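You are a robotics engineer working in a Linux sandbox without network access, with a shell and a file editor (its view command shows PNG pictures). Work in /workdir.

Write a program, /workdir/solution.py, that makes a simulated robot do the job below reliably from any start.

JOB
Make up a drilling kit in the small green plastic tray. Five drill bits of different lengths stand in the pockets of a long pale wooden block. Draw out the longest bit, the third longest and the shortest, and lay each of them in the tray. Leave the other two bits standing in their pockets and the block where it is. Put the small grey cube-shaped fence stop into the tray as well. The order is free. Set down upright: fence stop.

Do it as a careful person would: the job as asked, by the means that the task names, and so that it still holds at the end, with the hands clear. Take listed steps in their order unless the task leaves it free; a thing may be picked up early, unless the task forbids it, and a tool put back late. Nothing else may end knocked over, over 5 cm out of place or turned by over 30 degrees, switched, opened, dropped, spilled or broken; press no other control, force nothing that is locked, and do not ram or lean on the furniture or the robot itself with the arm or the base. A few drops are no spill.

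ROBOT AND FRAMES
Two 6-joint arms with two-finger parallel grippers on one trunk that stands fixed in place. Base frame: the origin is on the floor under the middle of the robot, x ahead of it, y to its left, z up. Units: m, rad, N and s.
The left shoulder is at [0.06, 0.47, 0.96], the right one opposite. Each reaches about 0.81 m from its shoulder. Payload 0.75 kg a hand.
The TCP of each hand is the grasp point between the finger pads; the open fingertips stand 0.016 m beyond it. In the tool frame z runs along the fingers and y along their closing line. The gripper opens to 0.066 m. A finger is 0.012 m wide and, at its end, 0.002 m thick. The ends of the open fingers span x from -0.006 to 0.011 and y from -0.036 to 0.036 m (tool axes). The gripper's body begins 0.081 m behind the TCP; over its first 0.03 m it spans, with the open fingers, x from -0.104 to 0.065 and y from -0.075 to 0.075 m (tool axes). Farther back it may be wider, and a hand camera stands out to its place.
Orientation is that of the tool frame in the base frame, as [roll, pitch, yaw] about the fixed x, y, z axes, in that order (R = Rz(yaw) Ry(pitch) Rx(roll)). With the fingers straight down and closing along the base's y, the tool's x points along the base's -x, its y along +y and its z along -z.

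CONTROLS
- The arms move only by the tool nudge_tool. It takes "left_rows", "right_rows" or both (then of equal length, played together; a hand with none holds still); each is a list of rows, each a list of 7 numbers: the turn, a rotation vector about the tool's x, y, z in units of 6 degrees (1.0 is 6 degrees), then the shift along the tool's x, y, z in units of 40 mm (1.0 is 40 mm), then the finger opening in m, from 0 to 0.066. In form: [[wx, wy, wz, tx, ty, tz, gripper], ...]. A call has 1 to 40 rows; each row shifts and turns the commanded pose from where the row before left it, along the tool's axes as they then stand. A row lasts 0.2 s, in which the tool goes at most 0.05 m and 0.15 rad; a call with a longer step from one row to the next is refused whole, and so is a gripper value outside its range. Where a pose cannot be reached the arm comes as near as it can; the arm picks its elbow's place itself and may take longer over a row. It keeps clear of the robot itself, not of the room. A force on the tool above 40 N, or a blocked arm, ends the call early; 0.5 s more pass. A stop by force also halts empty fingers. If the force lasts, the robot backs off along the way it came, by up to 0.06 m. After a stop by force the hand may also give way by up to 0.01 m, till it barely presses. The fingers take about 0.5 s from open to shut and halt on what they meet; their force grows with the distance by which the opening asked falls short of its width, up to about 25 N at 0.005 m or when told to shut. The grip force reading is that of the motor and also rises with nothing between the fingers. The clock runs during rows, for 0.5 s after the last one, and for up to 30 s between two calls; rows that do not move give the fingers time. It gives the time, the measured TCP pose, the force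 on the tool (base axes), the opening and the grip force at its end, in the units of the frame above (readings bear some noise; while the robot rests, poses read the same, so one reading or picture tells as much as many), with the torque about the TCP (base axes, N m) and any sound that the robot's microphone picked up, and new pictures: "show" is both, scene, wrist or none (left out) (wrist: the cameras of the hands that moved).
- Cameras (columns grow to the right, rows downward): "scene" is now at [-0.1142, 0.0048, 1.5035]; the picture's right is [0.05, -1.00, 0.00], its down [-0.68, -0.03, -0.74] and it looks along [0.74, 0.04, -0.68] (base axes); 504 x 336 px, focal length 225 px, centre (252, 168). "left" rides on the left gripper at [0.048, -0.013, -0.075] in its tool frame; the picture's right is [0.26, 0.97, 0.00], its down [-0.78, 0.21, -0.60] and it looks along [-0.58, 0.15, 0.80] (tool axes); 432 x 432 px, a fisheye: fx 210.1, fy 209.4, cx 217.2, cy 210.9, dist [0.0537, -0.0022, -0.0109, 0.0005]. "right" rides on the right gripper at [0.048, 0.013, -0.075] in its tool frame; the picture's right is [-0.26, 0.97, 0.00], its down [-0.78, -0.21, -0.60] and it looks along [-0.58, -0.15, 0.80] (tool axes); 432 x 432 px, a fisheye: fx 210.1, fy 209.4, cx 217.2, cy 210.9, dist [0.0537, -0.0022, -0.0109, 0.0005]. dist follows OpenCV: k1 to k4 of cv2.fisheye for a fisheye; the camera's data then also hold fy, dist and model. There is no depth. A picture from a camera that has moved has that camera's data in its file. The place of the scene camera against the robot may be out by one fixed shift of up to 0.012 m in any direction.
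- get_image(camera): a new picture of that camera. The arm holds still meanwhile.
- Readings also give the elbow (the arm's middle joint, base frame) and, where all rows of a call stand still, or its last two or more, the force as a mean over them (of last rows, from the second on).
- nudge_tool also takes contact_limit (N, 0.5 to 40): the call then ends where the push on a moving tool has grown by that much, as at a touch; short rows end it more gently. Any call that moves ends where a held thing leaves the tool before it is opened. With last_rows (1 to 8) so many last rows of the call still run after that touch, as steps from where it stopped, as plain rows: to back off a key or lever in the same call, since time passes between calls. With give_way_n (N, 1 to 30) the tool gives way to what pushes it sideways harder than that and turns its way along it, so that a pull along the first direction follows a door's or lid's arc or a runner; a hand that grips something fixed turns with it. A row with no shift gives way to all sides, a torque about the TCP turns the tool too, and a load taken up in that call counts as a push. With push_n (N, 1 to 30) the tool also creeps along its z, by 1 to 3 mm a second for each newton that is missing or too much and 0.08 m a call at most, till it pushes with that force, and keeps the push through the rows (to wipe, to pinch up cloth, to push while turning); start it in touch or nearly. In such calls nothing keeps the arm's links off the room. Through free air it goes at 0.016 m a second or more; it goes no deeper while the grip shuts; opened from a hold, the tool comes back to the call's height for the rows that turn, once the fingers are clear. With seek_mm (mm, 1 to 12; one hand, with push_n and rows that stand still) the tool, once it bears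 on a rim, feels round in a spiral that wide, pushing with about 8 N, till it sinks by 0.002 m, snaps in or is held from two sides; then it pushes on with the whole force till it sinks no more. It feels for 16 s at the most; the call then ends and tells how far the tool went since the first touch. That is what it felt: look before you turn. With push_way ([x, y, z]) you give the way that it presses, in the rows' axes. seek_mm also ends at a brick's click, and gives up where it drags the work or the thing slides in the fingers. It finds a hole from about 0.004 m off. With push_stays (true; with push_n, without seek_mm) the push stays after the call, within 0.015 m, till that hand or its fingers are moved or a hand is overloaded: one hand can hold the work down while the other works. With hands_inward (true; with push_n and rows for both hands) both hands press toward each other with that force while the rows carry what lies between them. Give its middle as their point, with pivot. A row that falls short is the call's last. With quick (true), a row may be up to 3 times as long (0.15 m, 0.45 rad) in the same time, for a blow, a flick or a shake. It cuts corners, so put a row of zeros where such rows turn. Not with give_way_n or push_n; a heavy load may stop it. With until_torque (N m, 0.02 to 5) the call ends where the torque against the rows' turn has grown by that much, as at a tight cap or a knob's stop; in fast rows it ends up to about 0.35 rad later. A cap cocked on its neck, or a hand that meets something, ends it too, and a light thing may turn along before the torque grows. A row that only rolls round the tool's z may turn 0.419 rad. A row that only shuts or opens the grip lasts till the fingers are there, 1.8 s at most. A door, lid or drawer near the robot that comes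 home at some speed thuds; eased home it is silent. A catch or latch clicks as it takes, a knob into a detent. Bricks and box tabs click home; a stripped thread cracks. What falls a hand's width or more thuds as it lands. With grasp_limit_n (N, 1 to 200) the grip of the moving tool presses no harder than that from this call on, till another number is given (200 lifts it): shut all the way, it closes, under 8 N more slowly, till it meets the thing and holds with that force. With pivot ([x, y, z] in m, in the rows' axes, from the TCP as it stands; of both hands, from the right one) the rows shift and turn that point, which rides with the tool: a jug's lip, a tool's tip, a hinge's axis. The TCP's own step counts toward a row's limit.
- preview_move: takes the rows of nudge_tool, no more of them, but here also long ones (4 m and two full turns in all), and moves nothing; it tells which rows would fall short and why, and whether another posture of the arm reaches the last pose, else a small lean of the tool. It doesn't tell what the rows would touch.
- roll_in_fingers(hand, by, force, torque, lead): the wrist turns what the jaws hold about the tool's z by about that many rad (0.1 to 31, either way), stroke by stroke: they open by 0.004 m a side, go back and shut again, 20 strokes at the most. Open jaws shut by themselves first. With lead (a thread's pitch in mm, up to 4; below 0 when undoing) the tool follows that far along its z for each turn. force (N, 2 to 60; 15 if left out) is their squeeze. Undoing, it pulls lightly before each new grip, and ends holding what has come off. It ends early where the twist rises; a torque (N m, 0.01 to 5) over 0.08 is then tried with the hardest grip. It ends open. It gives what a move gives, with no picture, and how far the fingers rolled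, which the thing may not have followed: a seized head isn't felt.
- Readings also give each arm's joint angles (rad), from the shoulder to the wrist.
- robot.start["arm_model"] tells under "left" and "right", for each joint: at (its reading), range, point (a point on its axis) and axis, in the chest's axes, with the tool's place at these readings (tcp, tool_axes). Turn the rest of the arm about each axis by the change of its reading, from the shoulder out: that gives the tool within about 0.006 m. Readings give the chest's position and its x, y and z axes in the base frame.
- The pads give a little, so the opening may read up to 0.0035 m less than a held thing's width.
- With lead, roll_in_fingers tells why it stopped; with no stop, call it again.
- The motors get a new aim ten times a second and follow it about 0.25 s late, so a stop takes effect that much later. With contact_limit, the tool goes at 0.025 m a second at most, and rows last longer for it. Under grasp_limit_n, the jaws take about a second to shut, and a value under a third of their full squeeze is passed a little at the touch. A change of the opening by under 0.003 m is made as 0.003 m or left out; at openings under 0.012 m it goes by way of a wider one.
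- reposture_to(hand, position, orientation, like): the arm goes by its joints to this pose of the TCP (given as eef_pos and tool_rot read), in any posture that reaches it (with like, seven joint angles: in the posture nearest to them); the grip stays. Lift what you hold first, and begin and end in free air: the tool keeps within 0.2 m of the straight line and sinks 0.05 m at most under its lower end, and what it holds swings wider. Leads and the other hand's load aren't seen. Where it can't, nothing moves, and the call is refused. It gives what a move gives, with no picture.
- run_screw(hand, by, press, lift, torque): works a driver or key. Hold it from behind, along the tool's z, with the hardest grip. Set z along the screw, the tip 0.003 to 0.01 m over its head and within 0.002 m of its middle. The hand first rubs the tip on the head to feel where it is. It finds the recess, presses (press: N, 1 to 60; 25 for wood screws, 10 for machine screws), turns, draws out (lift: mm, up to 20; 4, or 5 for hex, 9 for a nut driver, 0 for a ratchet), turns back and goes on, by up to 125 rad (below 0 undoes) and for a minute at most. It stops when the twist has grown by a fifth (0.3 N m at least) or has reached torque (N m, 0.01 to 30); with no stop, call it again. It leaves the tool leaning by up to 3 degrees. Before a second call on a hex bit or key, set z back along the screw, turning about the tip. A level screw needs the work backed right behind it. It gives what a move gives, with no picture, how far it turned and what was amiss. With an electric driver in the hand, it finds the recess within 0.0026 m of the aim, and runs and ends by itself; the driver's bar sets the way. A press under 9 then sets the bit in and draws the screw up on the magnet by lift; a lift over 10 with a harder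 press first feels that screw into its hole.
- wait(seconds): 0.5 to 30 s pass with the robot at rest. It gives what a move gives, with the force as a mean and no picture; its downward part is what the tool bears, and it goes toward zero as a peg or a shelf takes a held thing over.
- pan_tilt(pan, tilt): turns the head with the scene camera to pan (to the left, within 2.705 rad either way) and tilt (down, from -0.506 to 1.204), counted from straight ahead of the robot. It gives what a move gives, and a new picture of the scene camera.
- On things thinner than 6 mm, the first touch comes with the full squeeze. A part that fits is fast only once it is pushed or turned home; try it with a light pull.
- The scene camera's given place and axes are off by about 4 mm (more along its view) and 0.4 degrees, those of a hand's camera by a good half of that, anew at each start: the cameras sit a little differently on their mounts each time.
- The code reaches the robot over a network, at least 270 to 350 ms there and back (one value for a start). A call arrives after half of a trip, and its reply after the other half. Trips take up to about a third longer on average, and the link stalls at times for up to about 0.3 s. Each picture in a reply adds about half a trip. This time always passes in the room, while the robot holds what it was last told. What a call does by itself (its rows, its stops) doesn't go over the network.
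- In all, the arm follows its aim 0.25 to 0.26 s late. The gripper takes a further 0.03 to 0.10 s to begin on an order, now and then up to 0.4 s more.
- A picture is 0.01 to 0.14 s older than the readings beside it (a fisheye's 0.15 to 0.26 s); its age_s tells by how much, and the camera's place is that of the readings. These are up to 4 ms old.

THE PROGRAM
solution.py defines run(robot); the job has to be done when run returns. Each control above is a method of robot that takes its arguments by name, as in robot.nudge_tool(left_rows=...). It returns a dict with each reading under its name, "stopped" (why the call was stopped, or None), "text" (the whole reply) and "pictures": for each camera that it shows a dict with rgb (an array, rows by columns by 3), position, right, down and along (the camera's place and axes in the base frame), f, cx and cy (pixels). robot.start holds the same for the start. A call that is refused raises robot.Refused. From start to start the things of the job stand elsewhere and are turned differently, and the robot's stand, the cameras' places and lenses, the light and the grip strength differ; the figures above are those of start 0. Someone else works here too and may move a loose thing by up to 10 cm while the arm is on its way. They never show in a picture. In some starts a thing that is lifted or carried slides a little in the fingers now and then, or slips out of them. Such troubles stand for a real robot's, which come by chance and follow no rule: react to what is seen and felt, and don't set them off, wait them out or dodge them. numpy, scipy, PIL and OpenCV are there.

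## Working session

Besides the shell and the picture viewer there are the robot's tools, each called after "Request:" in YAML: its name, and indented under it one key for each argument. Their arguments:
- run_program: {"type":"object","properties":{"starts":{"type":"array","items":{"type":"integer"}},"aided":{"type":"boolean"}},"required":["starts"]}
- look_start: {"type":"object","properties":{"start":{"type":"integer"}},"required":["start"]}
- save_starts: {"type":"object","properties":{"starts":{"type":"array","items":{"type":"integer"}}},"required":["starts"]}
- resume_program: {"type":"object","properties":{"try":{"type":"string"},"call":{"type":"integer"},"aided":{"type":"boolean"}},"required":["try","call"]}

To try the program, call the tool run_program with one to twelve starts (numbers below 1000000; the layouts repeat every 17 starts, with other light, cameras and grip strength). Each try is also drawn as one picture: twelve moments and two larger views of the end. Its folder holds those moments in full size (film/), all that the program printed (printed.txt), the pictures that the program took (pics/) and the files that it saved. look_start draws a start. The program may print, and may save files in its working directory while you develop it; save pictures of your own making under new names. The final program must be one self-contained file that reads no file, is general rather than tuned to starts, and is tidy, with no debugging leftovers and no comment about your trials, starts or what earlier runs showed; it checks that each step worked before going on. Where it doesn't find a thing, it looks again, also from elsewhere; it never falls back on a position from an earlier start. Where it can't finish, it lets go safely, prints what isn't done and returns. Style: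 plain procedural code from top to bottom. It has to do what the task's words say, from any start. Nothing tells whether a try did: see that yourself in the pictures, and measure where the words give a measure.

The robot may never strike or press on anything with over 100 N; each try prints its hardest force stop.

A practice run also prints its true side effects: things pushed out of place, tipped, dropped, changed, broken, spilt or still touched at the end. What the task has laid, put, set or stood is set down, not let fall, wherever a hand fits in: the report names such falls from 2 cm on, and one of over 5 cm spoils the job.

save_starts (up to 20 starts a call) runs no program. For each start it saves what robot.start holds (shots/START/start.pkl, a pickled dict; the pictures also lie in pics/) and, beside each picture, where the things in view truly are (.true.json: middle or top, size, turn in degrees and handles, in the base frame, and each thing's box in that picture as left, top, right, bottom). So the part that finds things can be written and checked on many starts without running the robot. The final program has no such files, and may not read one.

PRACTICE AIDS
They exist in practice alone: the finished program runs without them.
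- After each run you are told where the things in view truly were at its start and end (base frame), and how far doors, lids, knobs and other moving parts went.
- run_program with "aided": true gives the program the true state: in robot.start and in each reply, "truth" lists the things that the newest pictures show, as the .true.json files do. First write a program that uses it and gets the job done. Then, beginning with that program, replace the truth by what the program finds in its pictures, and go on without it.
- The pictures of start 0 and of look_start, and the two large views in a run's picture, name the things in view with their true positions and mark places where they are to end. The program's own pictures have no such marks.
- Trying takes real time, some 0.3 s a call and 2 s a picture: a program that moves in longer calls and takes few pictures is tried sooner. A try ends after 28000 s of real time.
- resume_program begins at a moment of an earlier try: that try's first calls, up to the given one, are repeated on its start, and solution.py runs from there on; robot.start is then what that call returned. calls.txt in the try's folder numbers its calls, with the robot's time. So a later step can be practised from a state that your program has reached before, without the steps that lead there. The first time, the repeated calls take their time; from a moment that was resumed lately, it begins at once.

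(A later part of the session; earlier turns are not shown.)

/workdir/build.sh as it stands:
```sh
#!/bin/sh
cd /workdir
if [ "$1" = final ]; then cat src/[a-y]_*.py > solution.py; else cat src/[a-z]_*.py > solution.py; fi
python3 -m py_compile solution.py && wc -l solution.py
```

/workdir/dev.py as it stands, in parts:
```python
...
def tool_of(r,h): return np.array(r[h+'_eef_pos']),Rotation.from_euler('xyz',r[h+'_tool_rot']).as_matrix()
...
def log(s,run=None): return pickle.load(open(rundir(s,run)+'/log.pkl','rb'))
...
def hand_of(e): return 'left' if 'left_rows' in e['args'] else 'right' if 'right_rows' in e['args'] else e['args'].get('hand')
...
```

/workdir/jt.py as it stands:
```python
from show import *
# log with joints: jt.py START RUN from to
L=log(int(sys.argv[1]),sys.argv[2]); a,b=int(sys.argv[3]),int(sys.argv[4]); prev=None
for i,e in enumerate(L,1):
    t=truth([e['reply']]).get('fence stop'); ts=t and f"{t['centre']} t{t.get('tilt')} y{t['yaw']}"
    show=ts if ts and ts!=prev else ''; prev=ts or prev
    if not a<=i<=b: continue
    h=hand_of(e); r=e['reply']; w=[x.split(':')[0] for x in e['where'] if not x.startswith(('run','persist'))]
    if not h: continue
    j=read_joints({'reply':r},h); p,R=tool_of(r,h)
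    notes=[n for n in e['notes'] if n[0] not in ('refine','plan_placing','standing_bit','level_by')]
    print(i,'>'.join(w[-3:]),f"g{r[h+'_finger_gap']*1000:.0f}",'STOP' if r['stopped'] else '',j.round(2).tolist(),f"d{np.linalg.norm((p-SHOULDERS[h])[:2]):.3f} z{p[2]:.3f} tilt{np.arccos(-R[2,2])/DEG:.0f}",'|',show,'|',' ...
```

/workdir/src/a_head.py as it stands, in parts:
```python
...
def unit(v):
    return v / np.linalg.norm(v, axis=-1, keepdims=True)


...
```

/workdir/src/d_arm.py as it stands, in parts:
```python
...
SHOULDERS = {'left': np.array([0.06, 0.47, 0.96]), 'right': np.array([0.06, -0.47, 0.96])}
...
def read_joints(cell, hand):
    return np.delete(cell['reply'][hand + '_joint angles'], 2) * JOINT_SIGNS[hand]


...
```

Request:
run_program:
  starts: [130,0,119,1,2,3,4,5,6,7,9,10]
  aided: true

```text
start 130: the program ran to its end; ended at 218 s after 104 calls; force stops 0; side effects: none; picture: runs/042_start130/film.png
truly, at the start (base frame, m): 10 mm drill bit middle [0.502, 0.05, 0.924], turned -135.0 degrees; kit tray top [0.424, -0.099, 0.866], turned -45.0 degrees; 6 mm drill bit middle [0.544, 0.092, 0.912], turned -135.0 degrees; 4 mm drill bit middle [0.587, 0.134, 0.906], turned -135.0 degrees; fence stop middle [0.664, -0.124, 0.884], turned -25.0 degrees; kit tray middle [0.424, -0.099, 0.877], turned -45.0 degrees; 8 mm drill bit middle [0.523, 0.071, 0.918], turned -135.0 degrees; 5 mm drill bit middle [0.566, 0.113, 0.909], turned -135.0 degrees; drill bit block middle [0.544, 0.092, 0.872], turned -135.0 degrees
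truly, at the end (base frame, m): 10 mm drill bit middle [0.502, 0.05, 0.924], turned -135.0 degrees; kit tray top [0.424, -0.099, 0.866], turned -45.0 degrees; 6 mm drill bit middle [0.544, 0.092, 0.912], turned -135.0 degrees; 4 mm drill bit middle [0.587, 0.134, 0.906], turned -135.0 degrees; fence stop middle [0.454, -0.15, 0.888], turned 27.0 degrees
truly, parts that move: cordless driver chuck turns from 0 (shut) to 360 (open) degrees: -0 at the start, -0 to -0 on the way, -0 at the end
target 0.778 now 0.706
target 0.778 now 0.774
Trouble: the fence stop does not yet rest in the tray as it should.
[]
calls 104 pictures 18

start 0: the program ran to its end; ended at 214 s after 98 calls; force stops 0; side effects: none; picture: runs/042_start0/film.png
truly, at the start (base frame, m): 10 mm drill bit middle [0.502, 0.05, 0.924], turned -135.0 degrees; kit tray top [0.424, -0.099, 0.866], turned -45.0 degrees; fence stop middle [0.711, -0.198, 0.884], turned 57.0 degrees; kit tray middle [0.424, -0.099, 0.877], turned -45.0 degrees; 8 mm drill bit middle [0.523, 0.071, 0.918], turned -135.0 degrees; drill bit block middle [0.544, 0.092, 0.872], turned -135.0 degrees
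truly, at the end (base frame, m): 10 mm drill bit middle [0.502, 0.05, 0.924], turned -135.0 degrees; kit tray top [0.424, -0.099, 0.866], turned -45.0 degrees; 6 mm drill bit middle [0.544, 0.092, 0.912], turned -135.0 degrees; 4 mm drill bit middle [0.587, 0.134, 0.906], turned -135.0 degrees; fence stop middle [0.445, -0.147, 0.887], turned 38.0 degrees
target 0.778 now 0.712
target 0.778 now 0.789
Trouble: the fence stop does not yet rest in the tray as it should.
[]
calls 98 pictures 18

start 119: the program ran to its end; ended at 272 s after 122 calls; force stops 0; side effects: none; picture: runs/042_start119/film.png
truly, at the start (base frame, m): 10 mm drill bit middle [0.502, 0.05, 0.924], turned -135.0 degrees; kit tray top [0.424, -0.099, 0.866], turned -45.0 degrees; 6 mm drill bit middle [0.544, 0.092, 0.912], turned -135.0 degrees; 4 mm drill bit middle [0.587, 0.134, 0.906], turned -135.0 degrees; fence stop middle [0.711, -0.198, 0.884], turned 57.0 degrees; kit tray middle [0.424, -0.099, 0.877], turned -45.0 degrees; 8 mm drill bit middle [0.523, 0.071, 0.918], turned -135.0 degrees; drill bit block middle [0.544, 0.092, 0.872], turned -135.0 degrees; 5 mm drill bit middle [0.566, 0.113, 0.909], turned -135.0 degrees
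truly, at the end (base frame, m): 10 mm drill bit middle [0.502, 0.05, 0.924], turned -135.0 degrees; kit tray top [0.424, -0.099, 0.866], turned -45.0 degrees; 6 mm drill bit middle [0.544, 0.092, 0.912], turned -135.0 degrees; 4 mm drill bit middle [0.587, 0.134, 0.906], turned -135.0 degrees; fence stop middle [0.448, -0.149, 0.887], turned 130.0 degrees
target 0.778 now 0.711
target 0.778 now 0.785
Trouble: the fence stop does not yet rest in the tray as it should.
call 85 STOPPED stopped in row 8 (right hand): the held thing left the tool; the commanded pose is now the measured one ['bring_each:1559', 'persist:1548', 'bring:1521', 'put_down:1328', 'carry_over:1297', 'travel:843']
Trouble: the fence stop has slipped out of the fingers.
[]
calls 122 pictures 21

start 1: the program ran to its end; ended at 266 s after 112 calls; force stops 0; side effects: none; picture: runs/042_start1/film.png
truly, at the start (base frame, m): 10 mm drill bit middle [0.502, 0.05, 0.924], turned -135.0 degrees; kit tray top [0.424, -0.099, 0.866], turned -45.0 degrees; 6 mm drill bit middle [0.544, 0.092, 0.912], turned -135.0 degrees; fence stop middle [0.555, -0.269, 0.884], turned 45.0 degrees; kit tray middle [0.424, -0.099, 0.877], turned -45.0 degrees; 8 mm drill bit middle [0.523, 0.071, 0.918], turned -135.0 degrees; drill bit block middle [0.544, 0.092, 0.872], turned -135.0 degrees
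truly, at the end (base frame, m): 10 mm drill bit middle [0.502, 0.05, 0.924], turned -135.0 degrees; kit tray top [0.424, -0.099, 0.866], turned -45.0 degrees; 6 mm drill bit middle [0.544, 0.092, 0.912], turned -135.0 degrees; 4 mm drill bit middle [0.587, 0.134, 0.906], turned -135.0 degrees; fence stop middle [0.449, -0.149, 0.887], turned 31.0 degrees
truly, parts that move: bar clamp sliding jaw slides from -23 (shut) to 328 (open) mm: -0 at the start, -0 to -0 on the way, -0 at the end; bar clamp sliding jaw slides from -20 (shut) to 328 (open) mm: -0.1 at the start, -0.1 to -0.1 on the way, -0.1 at the end
target 0.778 now 0.533
target 0.778 now 0.583
Trouble: the fence stop does not yet rest in the tray as it should.
[]
calls 112 pictures 19

start 2: the program ran to its end; ended at 255 s after 116 calls; force stops 0; side effects: none; picture: runs/042_start2/film.png
truly, at the start (base frame, m): 10 mm drill bit middle [0.573, 0.12, 0.924], turned -135.0 degrees; kit tray top [0.495, -0.028, 0.866], turned -45.0 degrees; fence stop middle [0.627, -0.211, 0.884], turned -32.0 degrees; kit tray middle [0.495, -0.028, 0.877], turned -45.0 degrees
truly, at the end (base frame, m): 10 mm drill bit middle [0.573, 0.12, 0.924], turned -135.0 degrees; kit tray top [0.495, -0.028, 0.866], turned -45.0 degrees; 6 mm drill bit middle [0.615, 0.163, 0.912], turned -135.0 degrees; 4 mm drill bit middle [0.658, 0.205, 0.906], turned -135.0 degrees; fence stop middle [0.533, -0.07, 0.888], turned -60.0 degrees
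target 0.766 now 0.629
target 0.766 now 0.695
Trouble: the fence stop does not yet rest in the tray as it should.
[]
calls 116 pictures 19

start 3: the program ran to its end; ended at 214 s after 97 calls; force stops 0; side effects: none; picture: runs/042_start3/film.png
truly, at the start (base frame, m): 10 mm drill bit middle [0.502, 0.12, 0.924], turned -135.0 degrees; kit tray top [0.424, -0.028, 0.866], turned -45.0 degrees; 6 mm drill bit middle [0.544, 0.163, 0.912], turned -135.0 degrees; 4 mm drill bit middle [0.587, 0.205, 0.906], turned -135.0 degrees; fence stop middle [0.53, -0.159, 0.884], turned -6.0 degrees; kit tray middle [0.424, -0.028, 0.877], turned -45.0 degrees; 8 mm drill bit middle [0.523, 0.141, 0.918], turned -135.0 degrees; 5 mm drill bit middle [0.566, 0.184, 0.909], turned -135.0 degrees; drill bit block middle [0.544, 0.163, 0.872], turned -135.0 degrees
truly, at the end (base frame, m): 10 mm drill bit middle [0.502, 0.12, 0.924], turned -135.0 degrees; kit tray top [0.424, -0.028, 0.866], turned -45.0 degrees; 6 mm drill bit middle [0.544, 0.163, 0.912], turned -135.0 degrees; 4 mm drill bit middle [0.587, 0.205, 0.906], turned -135.0 degrees; fence stop middle [0.44, -0.077, 0.887], turned -58.0 degrees
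target 0.766 now 0.571
target 0.766 now 0.761
Trouble: the fence stop does not yet rest in the tray as it should.
[]
calls 97 pictures 16

start 4: the program ran to its end; ended at 148 s after 64 calls; force stops 2, the hardest at 40 N; side effects: none; picture: runs/042_start4/film.png
truly, at the start (base frame, m): 10 mm drill bit middle [0.573, 0.12, 0.924], turned -135.0 degrees; kit tray top [0.495, -0.028, 0.866], turned -45.0 degrees; 6 mm drill bit middle [0.615, 0.163, 0.912], turned -135.0 degrees; 4 mm drill bit middle [0.658, 0.205, 0.906], turned -135.0 degrees; fence stop middle [0.582, -0.165, 0.884], turned -3.0 degrees; 8 mm drill bit middle [0.594, 0.142, 0.918], turned -135.0 degrees; kit tray middle [0.495, -0.028, 0.877], turned -45.0 degrees; drill bit block middle [0.615, 0.163, 0.872], turned -135.0 degrees; 5 mm drill bit middle [0.636, 0.184, 0.909], turned -135.0 degrees
truly, at the end (base frame, m): 10 mm drill bit middle [0.573, 0.12, 0.924], turned -135.0 degrees; kit tray top [0.495, -0.028, 0.866], turned -45.0 degrees; 6 mm drill bit middle [0.615, 0.163, 0.912], turned -135.0 degrees; 4 mm drill bit middle [0.658, 0.205, 0.906], turned -135.0 degrees; fence stop middle [0.514, -0.071, 0.887], turned -48.0 degrees
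target 0.735 now 0.614
target 0.735 now 0.742
call 48 STOPPED stopped in row 6 (right hand): the force on the tool passed its limit at 40 N (the readings are from after the stop); the commanded pose is now the measured one ['bring_each:1559', 'persist:1548', 'bring:1521', 'take:1515', 'pick_up:1421', 'rise:875', 'move_to:857', 'travel:843']
Trouble: the right arm was stopped (stopped in row 6 (right hand): the force on the tool passed its limit at 40 N (the readings are from after the stop); the commanded pose is now the measured one).
call 49 STOPPED stopped in row 4 (right hand): the force on the tool passed its limit at 40 N (the readings are from after the stop); the commanded pose is now the measured one ['bring_each:1559', 'persist:1548', 'bring:1521', 'loaded_hand:1502', 'rise:875', 'move_to:857', 'travel:843']
Trouble: the right arm was stopped (stopped in row 4 (right hand): the force on the tool passed its limit at 40 N (the readings are from after the stop); the commanded pose is now the measured one).
[]
calls 64 pictures 11

start 5: the program ran to its end; ended at 213 s after 99 calls; force stops 0; side effects: none; picture: runs/042_start5/film.png
truly, at the start (base frame, m): 10 mm drill bit middle [0.502, 0.05, 0.924], turned -135.0 degrees; kit tray top [0.424, -0.099, 0.866], turned -45.0 degrees; 6 mm drill bit middle [0.544, 0.092, 0.912], turned -135.0 degrees; 4 mm drill bit middle [0.587, 0.134, 0.906], turned -135.0 degrees; fence stop middle [0.583, -0.305, 0.884], turned -52.0 degrees; kit tray middle [0.424, -0.099, 0.877], turned -45.0 degrees; 8 mm drill bit middle [0.523, 0.071, 0.918], turned -135.0 degrees; drill bit block middle [0.544, 0.092, 0.872], turned -135.0 degrees; 5 mm drill bit middle [0.566, 0.113, 0.909], turned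 -135.0 degrees
truly, at the end (base frame, m): 10 mm drill bit middle [0.502, 0.05, 0.924], turned -135.0 degrees; kit tray top [0.424, -0.099, 0.866], turned -45.0 degrees; 6 mm drill bit middle [0.544, 0.092, 0.912], turned -135.0 degrees; 4 mm drill bit middle [0.587, 0.134, 0.906], turned -135.0 degrees; fence stop middle [0.445, -0.146, 0.887], turned -56.0 degrees
target 0.752 now 0.555
target 0.752 now 0.756
Trouble: the fence stop does not yet rest in the tray as it should.
[]
calls 99 pictures 18

start 6: the program ran to its end; ended at 299 s after 133 calls; force stops 0; side effects: none; picture: runs/042_start6/film.png
truly, at the start (base frame, m): 10 mm drill bit middle [0.467, 0.085, 0.924], turned -135.0 degrees; kit tray top [0.389, -0.064, 0.866], turned -45.0 degrees; 6 mm drill bit middle [0.509, 0.127, 0.912], turned -135.0 degrees; 4 mm drill bit middle [0.552, 0.17, 0.906], turned -135.0 degrees; fence stop middle [0.535, -0.165, 0.884], turned 139.0 degrees; kit tray middle [0.389, -0.063, 0.877], turned -45.0 degrees; 8 mm drill bit middle [0.488, 0.106, 0.918], turned -135.0 degrees; 5 mm drill bit middle [0.53, 0.149, 0.909], turned -135.0 degrees; drill bit block middle [0.509, 0.127, 0.872], turned -135.0 degrees
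truly, at the end (base frame, m): 10 mm drill bit middle [0.467, 0.085, 0.924], turned -135.0 degrees; kit tray top [0.389, -0.063, 0.866], turned -45.0 degrees; 6 mm drill bit middle [0.509, 0.127, 0.912], turned -135.0 degrees; 4 mm drill bit middle [0.552, 0.17, 0.906], turned -135.0 degrees; fence stop middle [0.412, -0.106, 0.887], turned 131.0 degrees
truly, parts that move: cordless driver chuck turns from 0 (shut) to 360 (open) degrees: -0 at the start, -0 to -0 on the way, -0 at the end
target 0.752 now 0.571
target 0.752 now 0.754
Trouble: the fence stop does not yet rest in the tray as it should.
Trouble: the fence stop is no longer where it was.
Trouble: the fence stop does not yet rest in the tray as it should.
[]
calls 133 pictures 25

start 7: the program ran to its end; ended at 248 s after 106 calls; force stops 0; side effects: none; picture: runs/042_start7/film.png
truly, at the start (base frame, m): 10 mm drill bit middle [0.537, 0.085, 0.924], turned -135.0 degrees; kit tray top [0.46, -0.064, 0.866], turned -45.0 degrees; fence stop middle [0.608, -0.221, 0.884], turned -29.0 degrees; kit tray middle [0.459, -0.063, 0.877], turned -45.0 degrees
truly, at the end (base frame, m): 10 mm drill bit middle [0.537, 0.085, 0.924], turned -135.0 degrees; kit tray top [0.46, -0.064, 0.866], turned -45.0 degrees; 6 mm drill bit middle [0.58, 0.127, 0.912], turned -135.0 degrees; 4 mm drill bit middle [0.622, 0.17, 0.906], turned -135.0 degrees; fence stop middle [0.485, -0.114, 0.888], turned 24.0 degrees
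target 0.766 now 0.61
target 0.766 now 0.73
Trouble: the fence stop does not yet rest in the tray as it should.
[]
calls 106 pictures 17

start 9: the program ran to its end; ended at 248 s after 108 calls; force stops 0; side effects: none; picture: runs/042_start9/film.png
truly, at the start (base frame, m): 10 mm drill bit middle [0.467, 0.085, 0.924], turned -135.0 degrees; kit tray top [0.389, -0.064, 0.866], turned -45.0 degrees; 6 mm drill bit middle [0.509, 0.127, 0.912], turned -135.0 degrees; 4 mm drill bit middle [0.552, 0.17, 0.906], turned -135.0 degrees; fence stop middle [0.475, -0.226, 0.884], turned -97.0 degrees; kit tray middle [0.389, -0.063, 0.877], turned -45.0 degrees; 8 mm drill bit middle [0.488, 0.106, 0.918], turned -135.0 degrees; drill bit block middle [0.509, 0.127, 0.872], turned -135.0 degrees; 5 mm drill bit middle [0.53, 0.149, 0.909], turned -135.0 degrees
truly, at the end (base frame, m): 10 mm drill bit middle [0.467, 0.085, 0.924], turned -135.0 degrees; kit tray top [0.389, -0.064, 0.866], turned -45.0 degrees; 6 mm drill bit middle [0.509, 0.127, 0.912], turned -135.0 degrees; 4 mm drill bit middle [0.552, 0.17, 0.906], turned -135.0 degrees; fence stop middle [0.417, -0.102, 0.887], turned -149.0 degrees
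truly, parts that move: cordless driver chuck turns from 0 (shut) to 360 (open) degrees: -0 at the start, -0 to -0 on the way, -0 at the end
target 0.752 now 0.489
target 0.752 now 0.675
Trouble: the fence stop does not yet rest in the tray as it should.
[]
calls 108 pictures 17

start 10: the program ran to its end; ended at 199 s after 91 calls; force stops 0; side effects: none; picture: runs/042_start10/film.png
truly, at the start (base frame, m): 10 mm drill bit middle [0.573, 0.05, 0.924], turned -135.0 degrees; kit tray top [0.495, -0.099, 0.866], turned -45.0 degrees; 6 mm drill bit middle [0.615, 0.092, 0.912], turned -135.0 degrees; 4 mm drill bit middle [0.658, 0.134, 0.906], turned -135.0 degrees; fence stop middle [0.593, -0.247, 0.884], turned -11.0 degrees; kit tray middle [0.495, -0.099, 0.877], turned -45.0 degrees; 8 mm drill bit middle [0.594, 0.071, 0.918], turned -135.0 degrees; drill bit block middle [0.615, 0.092, 0.872], turned -135.0 degrees; 5 mm drill bit middle [0.636, 0.113, 0.909], turned -135.0 degrees
truly, at the end (base frame, m): 10 mm drill bit middle [0.573, 0.05, 0.924], turned -135.0 degrees; kit tray top [0.495, -0.099, 0.866], turned -45.0 degrees; 6 mm drill bit middle [0.615, 0.092, 0.912], turned -135.0 degrees; 4 mm drill bit middle [0.658, 0.134, 0.906], turned -135.0 degrees; fence stop middle [0.516, -0.144, 0.887], turned -61.0 degrees
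target 0.735 now 0.589
target 0.735 now 0.744
Trouble: the fence stop does not yet rest in the tray as it should.
[]
calls 91 pictures 16
```

```bash
cd /workdir && python3 t91.py 42 | grep fence; python3 jt.py 4 042 44 54 | cut -c1-200; cat > t93.py <<'E'
from show import *
import glob
# rises from a stretched pose: elbow, force before/after, whether stopped
for f in sorted(glob.glob('runs/*/log.pkl')):
    run,s=f.split('/')[1].split('_start')
    if int(run)<int(sys.argv[1]): continue
    try: L=pickle.load(open(f,'rb'))
    except Exception: continue
    for i,e in enumerate(L):
        h=hand_of(e)
        if not h or i==0 or not any(w.startswith('rise') for w in e['where']): continue
        j0,j1=read_joints({'reply':L[i-1]['reply']},h),read_joints({'reply':e['reply']},h)
        if j0[2]<0.78:
            p,R=tool_of(L[i-1]['reply'],h); out=unit((p-SHOULDERS[h])*[1,1,0])
            print(f"elbow {j0[2]:.2f} {j1[2]:.2f} shoulder {j0[1]:.2f} {j1[1]:.2f} F {np.array(L[i-1]['reply'][h+'_ft_force'])@out:.0f} {np.array(e['reply'][h+'_ft_force'])@out:.0f}",'load' if e['cell'][h]['load'] else '-',run,s,i+1,'STOP' if e['reply']['stopped'] else '')
E
python3 t93.py 35 | sort | head -60
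```

```text
042 0 fence sto tilt 65 maxtilt 68 off 29 low 41 near 61 from 0.736
042 0 fence sto tilt 43 maxtilt 48 off -13 low 54 near 32 from 0.664
042 1 fence sto tilt 65 maxtilt 70 off 35 low 41 near 123 from 0.737
042 1 fence sto tilt 45 maxtilt 49 off -12 low 49 near 32 from 0.655
042 10 fence sto tilt 64 maxtilt 67 off 10 low 52 near 56 from 0.707
042 10 fence sto tilt 48 maxtilt 52 off -9 low 45 near 28 from 0.693
042 119 fence sto tilt 64 maxtilt 68 off 30 low 47 near 75 from 0.729
042 119 fence sto tilt 44 maxtilt 46 off 23 low 45 near 24 from 0.666
042 119 fence sto tilt 24 maxtilt 26 off 95 low 55 near 39 from 0.612
042 130 fence sto tilt 64 maxtilt 70 off 28 low 38 near 14 from 0.734
042 130 fence sto tilt 45 maxtilt 49 off -14 low 54 near 34 from 0.678
042 2 fence sto tilt 65 maxtilt 69 off 7 low 56 near 50 from 0.713
042 2 fence sto tilt 48 maxtilt 53 off -12 low 30 near 26 from 0.693
042 3 fence sto tilt 58 maxtilt 63 off 25 low 55 near 29 from 0.717
042 3 fence sto tilt 45 maxtilt 47 off -18 low 54 near 33 from 0.668
042 4 fence sto tilt 49 maxtilt 49 off -19 low 64 near 31 from 0.664
042 5 fence sto tilt 60 maxtilt 63 off 15 low 52 near 102 from 0.723
042 5 fence sto tilt 45 maxtilt 49 off -9 low 57 near 35 from 0.681
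042 6 fence sto tilt 59 maxtilt 60 off 38 low 46 near 36 from 0.728
042 6 fence sto tilt 64 maxtilt 67 off 31 low 49 near 46 from 0.726
042 6 fence sto tilt 42 maxtilt 47 off -19 low 55 near 30 from 0.665
042 7 fence sto tilt 66 maxtilt 68 off 24 low 31 near 33 from 0.737
042 7 fence sto tilt 44 maxtilt 49 off -17 low 49 near 27 from 0.673
042 9 fence sto tilt 60 maxtilt 63 off 35 low 43 near 75 from 0.727
042 9 fence sto tilt 44 maxtilt 47 off -18 low 42 near 25 from 0.653
44 take>pick_up>look g66  [0.44, 0.88, 0.77, 0.44, 0.73, -0.52] d0.710 z0.948 tilt49 |  | refit_stop[ 704.7 -101.8  865.7]-24,[0. 0.]
45 pick_up>move_to>travel g66  [0.44, 1.04, 0.61, 0.46, 0.72, -0.53] d0.729 z0.903 tilt49 |  | miss[-2.4 -0.9  5.1]
46 pick_up>move_to>travel g66  [0.44, 1.07, 0.58, 0.45, 0.72, -0.52] d0.733 z0.899 tilt49 |  | miss[0.8 0.4 1.5]
47 pick_up>grasp>set_gap g56  [0.44, 1.07, 0.57, 0.44, 0.74, -0.52] d0.733 z0.899 tilt49 | [0.694, -0.101, 0.884] t0 y-24.0 | 
48 rise>move_to>travel g56 STOP [0.44, 1.0, 0.66, 0.44, 0.73, -0.52] d0.723 z0.910 tilt48 | [0.686, -0.106, 0.895] t1 y-24.0 | 
49 rise>move_to>travel g56 STOP [0.44, 0.98, 0.7, 0.44, 0.72, -0.54] d0.719 z0.912 tilt48 | [0.682, -0.108, 0.897] t1 y-24.0 | 
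50 rise>move_to>travel g56  [0.43, 0.61, 0.98, 0.41, 0.8, -0.49] d0.659 z1.030 tilt48 | [0.631, -0.139, 1.016] t1 y-24.0 | miss[ 1.1 -0.6 -3.7]
51 put_down>carry_over>travel g56  [0.8, 0.45, 1.47, -0.68, 0.52, 0.94] d0.606 z0.973 tilt49 | [0.52, -0.073, 0.961] t2 y-48.0 | miss[-0.2  0.5 10.6]
52 put_down>see_tray>look g56  [0.8, 0.45, 1.47, -0.68, 0.52, 0.94] d0.606 z0.972 tilt49 | [0.52, -0.073, 0.96] t2 y-48.0 | refit_stop[530.4 -72.5 939.6]-48,[0. 0.] fit_held_stop[530.4 -72.5 939.6]-48
53 set_down>move_to>travel g56  [0.82, 0.53, 1.54, -0.88, 0.43, 1.18] d0.604 z0.911 tilt48 | [0.515, -0.071, 0.898] t1 y-48.0 | miss[1.8 0.5 0.1]
54 set_down>touch_down>travel g56  [0.82, 0.55, 1.56, -0.97, 0.41, 1.27] d0.603 z0.901 tilt49 | [0.514, -0.072, 0.888] t1 y-48.0 | miss[ 0.6 -0.6 -1. ]
elbow 0.51 0.95 shoulder 1.17 0.87 F -14 29 load 042 6 92 
elbow 0.54 1.00 shoulder 1.16 0.85 F -18 28 load 039 1020 35 
elbow 0.56 0.95 shoulder 1.16 0.88 F -24 28 load 042 119 48 
elbow 0.56 0.96 shoulder 1.06 0.77 F 27 33 load 042 1 96 
elbow 0.57 0.66 shoulder 1.07 1.00 F -19 -36 load 042 4 48 STOP
elbow 0.59 0.95 shoulder 1.02 0.75 F -35 32 load 041 131 77 
elbow 0.59 0.96 shoulder 1.12 0.85 F -28 27 load 042 3 48 
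elbow 0.60 0.59 shoulder 0.98 0.91 F -37 -35 load 040 12 48 STOP
elbow 0.60 0.95 shoulder 1.13 0.87 F -7 31 load 041 144 48 
elbow 0.60 0.97 shoulder 1.15 0.84 F -26 27 - 040 136 90 
elbow 0.61 0.95 shoulder 1.04 0.78 F -26 30 load 042 0 81 
elbow 0.61 0.96 shoulder 1.14 0.87 F -7 26 load 040 136 59 
elbow 0.62 0.64 shoulder 1.11 1.04 F -27 -36 load 040 12 46 STOP
elbow 0.62 0.72 shoulder 1.11 1.04 F -28 -28 load 041 12 49 STOP
elbow 0.63 0.98 shoulder 1.12 0.87 F -27 26 load 042 0 50 
elbow 0.64 0.60 shoulder 1.04 0.98 F -36 -37 load 040 12 47 STOP
elbow 0.64 0.95 shoulder 1.10 0.87 F 3 26 load 042 130 51 
elbow 0.64 0.95 shoulder 1.11 0.87 F -31 30 load 041 130 105 
elbow 0.64 0.96 shoulder 1.11 0.86 F -38 35 load 040 8 45 
elbow 0.65 0.95 shoulder 1.04 0.81 F -12 31 load 041 132 51 
elbow 0.65 0.96 shoulder 1.00 0.77 F -4 31 load 042 6 118 
elbow 0.65 0.96 shoulder 1.10 0.87 F -2 28 load 042 1 68 
elbow 0.66 0.70 shoulder 1.00 0.98 F -36 -33 load 042 4 49 STOP
elbow 0.66 0.98 shoulder 1.02 0.66 F -26 23 load 040 136 65 
elbow 0.67 0.95 shoulder 0.97 0.74 F 16 33 load 041 12 80 
elbow 0.67 0.95 shoulder 1.07 0.85 F -19 30 load 042 2 64 
elbow 0.67 0.96 shoulder 1.04 0.79 F 17 30 load 040 132 65 
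elbow 0.68 0.94 shoulder 0.99 0.77 F -2 32 load 042 7 91 
elbow 0.68 0.94 shoulder 1.09 0.88 F 2 27 load 040 130 50 
elbow 0.68 0.97 shoulder 1.09 0.84 F 19 28 load 040 147 51 
elbow 0.69 0.95 shoulder 1.04 0.82 F 5 30 load 041 13 45 
elbow 0.69 0.96 shoulder 1.08 0.87 F -9 27 load 041 130 51 
elbow 0.70 0.98 shoulder 0.98 0.61 F -33 30 load 042 4 50 
elbow 0.71 0.97 shoulder 1.07 0.87 F -11 27 load 041 147 51 
elbow 0.72 0.95 shoulder 1.04 0.71 F -28 32 load 041 12 50 
elbow 0.72 0.96 shoulder 1.06 0.82 F -16 27 - 040 130 66 
elbow 0.73 0.94 shoulder 1.03 0.82 F 5 31 load 040 13 50 
elbow 0.73 0.96 shoulder 0.98 0.78 F -12 28 load 041 13 75 
elbow 0.73 0.96 shoulder 1.06 0.87 F -24 33 load 042 7 59 
elbow 0.74 0.95 shoulder 0.98 0.79 F -10 31 load 035 1014 33 
elbow 0.75 0.94 shoulder 0.94 0.75 F -30 33 load 037 144 28 
elbow 0.75 0.95 shoulder 0.96 0.78 F -11 33 load 041 144 83 
elbow 0.75 0.95 shoulder 0.98 0.79 F 18 31 load 036 1014 35 
elbow 0.75 0.96 shoulder 0.98 0.77 F 17 30 load 042 119 83 
elbow 0.75 0.96 shoulder 1.06 0.86 F -4 29 load 041 8 53 
elbow 0.75 0.97 shoulder 0.96 0.76 F 16 28 load 042 3 82 
elbow 0.75 0.98 shoulder 1.06 0.87 F 3 30 load 042 10 45 
elbow 0.76 0.94 shoulder 0.96 0.76 F 17 33 load 036 212 31 
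elbow 0.76 0.96 shoulder 1.02 0.84 F -20 31 load 042 5 52 
elbow 0.77 0.94 shoulder 0.94 0.77 F -19 30 load 041 130 188 
elbow 0.77 0.95 shoulder 0.91 0.71 F -6 28 - 036 183 168 
```

```bash
cd /workdir && ./build.sh final && awk 'length>120{print FILENAME": "FNR": "length}' solution.py; python3 - <<'E'
import ast,re
src=open('solution.py').read(); t=ast.parse(src)
names=[]
for n in t.body:
    if isinstance(n,(ast.FunctionDef,ast.ClassDef)): names.append(n.name)
    elif isinstance(n,ast.Assign):
        for x in ast.walk(n.targets[0]):
            if isinstance(x,ast.Name): names.append(x.id)
used={x.id for x in ast.walk(t) if isinstance(x,ast.Name) and isinstance(x.ctx,ast.Load)}
print('unused',[n for n in names if n not in used]); print('dupes',{n for n in names if names.count(n)>1})
for f in [n for n in ast.walk(t) if isinstance(n,ast.FunctionDef)]:
    st={x.id for x in ast.walk(f) if isinstance(x,ast.Name) and isinstance(x.ctx,ast.Store)}|{a.arg for a in f.args.args}
    ld={x.id for x in ast.walk(f) if isinstance(x,ast.Name) and isinstance(x.ctx,ast.Load)}
    u=[v for v in st-ld if v!='_']
    if u: print(f.name,u)
print([l for l in src.splitlines() if re.search(r'truth|open\(|pickle|debug|start \d',l)])
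E
diff old/solution_v7_final.py solution.py
```

```text
1598 solution.py
unused ['run']
dupes set()
[]
39a40,41
> FLAT_TILT = 52 * DEG
> SIDE_LEAN = 33 * DEG
698c700
< JOINTS_HIGH = np.array([2.0, 1.15, 2.8, 2.6, 2.05, 2.86])
---
> JOINTS_HIGH = np.array([2.0, 1.19, 2.8, 2.6, 2.05, 2.86])
871c873
<         goals = [drawn_in(hand, shifted(tool, min(way, 0.045) * UP), JOINTS_LOW[2]),
---
>         goals = [drawn_in(hand, shifted(tool, min(way, 0.045) * UP), JOINTS_LOW[2] + 0.2),
983c985,986
<     Each of holds is a heading of the fingers and a height of the pads; across its knob, the stop is held on the knob.
---
>     Each of holds is a heading of the fingers, a height of the pads and how far short of the middle they stay, for
>     more reach; across its knob, the stop is held on the knob.
986c989,991
<     holds = [*grid([0, np.pi], [KNOB_HEIGHT]), *grid([-np.pi / 2, np.pi / 2], [0.026, 0.032, 0.037])]
---
>     lengthwise, crosswise = [0, np.pi], [-np.pi / 2, np.pi / 2]
>     holds = [*grid(lengthwise, [KNOB_HEIGHT], [0]), *grid(lengthwise, [KNOB_HEIGHT + 0.003], [0, 0.006, 0.012]),
>              *grid(crosswise, [0.026, 0.032, 0.037], [0]), *grid(crosswise, [0.032], [0.005, 0.01])]
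995c1000
<             'holds': grid([0, np.pi], np.linspace(0.006, 0.01, 5)), 'opening': 0.024, 'tilt': 0.0, 'leeway': 0.0}
---
>             'holds': grid([0, np.pi], np.linspace(0.006, 0.01, 5), [0]), 'opening': 0.024, 'tilt': 0.0, 'leeway': 0.0}
1223c1228,1229
<     The load is tried round a place, turned every way, for a pose in which it and the hand keep clear of all else.
---
>     The load is tried round a place, turned every way that doesn't lean the hand far to its side, for a pose in which
>     both keep clear of all else.
1237c1243,1246
<     outward, place = unit(-to_local(cell['tray'], SHOULDERS[hand]) * [1, 1, 0]), np.append(place[:2], 0)
---
>     outward, place = unit(-to_local(cell['tray'], SHOULDERS[hand]) * [1, 1, 0]), np.append(place, 0)
>     fingers = level[1][:, 2]
>     turns = [axes for axes in map(about_z, np.arange(0, 360, 5) * DEG)
>              if abs(np.cross(outward, axes @ fingers)[2]) < -fingers[2] * np.tan(SIDE_LEAN)]
1242c1251
<         for axes in map(about_z, np.arange(0, 360, 5) * DEG):
---
>         for axes in turns:
1245c1254
<             costs = 100 * astray - 1000 * np.minimum(rooms, 0.01) - outward @ axes @ level[1][:, 2]
---
>             costs = 100 * astray - 1000 * np.minimum(rooms, 0.01) - outward @ axes @ fingers
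1252a1262,1285
> def stages(cell, thing, start):
>     """Places from a point on the bench to a thing's place in the tray, in the tray's frame."""
>     return np.linspace(to_local(cell['tray'], start)[:2], thing['place'], 5)
> 
> 
> def next_places(cell, load, start):
>     """Where a load is to go: to its place, or just a stage on if it is held with the fingers too flat for the tray."""
>     places = stages(cell, load['thing'], start)
>     return places[1:] if -load['held'][1][2, 2] < np.cos(FLAT_TILT) else places[-1:]
> 
> 
> def first_spot(cell, hand, load, places):
>     return next(filter(None, (plan_placing(cell, hand, load, place) for place in places)), None)
> 
> 
> def free_spot(cell, hand, places):
>     """The pose in which to let go of a hand's load, at the first of some places that has room for it."""
>     load = cell[hand]['load']
>     spot = first_spot(cell, hand, load, places)
>     if spot is None:
>         raise Trouble(f"there is no room for the {load['thing']['name']}")
>     return spot
> 
> 
1260,1263c1293
<     load = cell[hand]['load']
<     spot = next(filter(None, (plan_placing(cell, hand, load, place) for place in places)), None)
<     if spot is None:
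<         raise Trouble(f"there is no room for the {load['thing']['name']}")
---
>     spot = free_spot(cell, hand, places)
1285,1287c1315,1316
< def put_in_tray(cell, hand):
<     """Put a hand's load into the tray, after a look from above it that shows the tray still to be there."""
<     spot = carry_over(cell, hand, [cell[hand]['load']['thing']['place']])
---
> def see_tray(cell, hand):
>     """Whether a hand's camera shows the tray close to where it was last seen; its pose is brought up to date."""
1290,1294d1318
<     if tray is None:
<         find_tray(cell, hand)
<         go_over(cell, hand, tool_over(cell, hand, spot, OVER_RIM))
<         view = look(cell, hand)
<         tray = fit_tray(view, cell['tray'], 0.015)
1296a1321,1333
>     return tray is not None
> 
> 
> def put_down(cell, hand):
>     """Put a hand's load down on its way; into the tray only after a look that shows the tray still to be there."""
>     load = cell[hand]['load']
>     places = next_places(cell, load, load['thing']['home'])
>     spot = carry_over(cell, hand, places)
>     if is_over_tray(spot[0]) and not see_tray(cell, hand):
>         find_tray(cell, hand)
>         spot = free_spot(cell, hand, places)
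>         go_over(cell, hand, tool_over(cell, hand, spot, OVER_RIM))
>         see_tray(cell, hand)
1320c1357
<     squared it. Grips that are square, low, roomy and easy on the arm come first.
---
>     squared it. Grips that are square, low, steep, roomy and easy on the arm come first.
1326,1327c1363,1364
<     for (side, height), skew, tilt in itertools.product(thing['holds'], skews, span(65, 5) * DEG):
<         grip, square = [shifted((-axes @ PAD, axes), height * UP)
---
>     for (side, height, short), skew, tilt in itertools.product(thing['holds'], skews, span(65, 5) * DEG):
>         grip, square = [(about_z(side) @ [-short, 0, height] - axes @ PAD, axes)
1340c1377,1378
<             cost = abs(tilt - thing['tilt']) + 20 * skew ** 2 + 30 * height + 300 * max(0, 0.008 - room)
---
>             cost = abs(tilt - thing['tilt']) + 20 * skew ** 2 + 30 * height + 300 * (short + max(0, 0.008 - room))
>             cost += 3 * (abs(tilt) > FLAT_TILT)
1342c1380
<             options.append((cost, (side, height, tilt), grip, relative(square, ORIGIN)))
---
>             options.append((cost, (side, height, short, tilt), grip, relative(square, ORIGIN)))
1347c1385,1386
<             if plan_placing(cell, hand, make_load(thing, held, thing['core'] @ np.abs(held[1][1])), thing['place']):
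---
>             load = make_load(thing, held, thing['core'] @ np.abs(held[1][1]))
>             if first_spot(cell, hand, load, next_places(cell, load, pose[0])):
1482c1521
<         put_in_tray(cell, loaded_hand(cell) or take(cell, thing))
---
>         put_down(cell, loaded_hand(cell) or take(cell, thing))
1486c1525
<         raise Trouble(f"the {thing['name']} does not rest in the tray as it should")
---
>         raise Trouble(f"the {thing['name']} does not yet rest in the tray as it should")
1494,1495c1533,1534
<         home = to_local(cell['tray'], cell[hand]['load']['thing']['home'])
<         set_down(cell, hand, carry_over(cell, hand, np.linspace(home, 0, 5)))
---
>         thing = cell[hand]['load']['thing']
>         set_down(cell, hand, carry_over(cell, hand, stages(cell, thing, thing['home'])))
1507c1546
<     for _ in range(6):
---
>     for _ in range(9):
```

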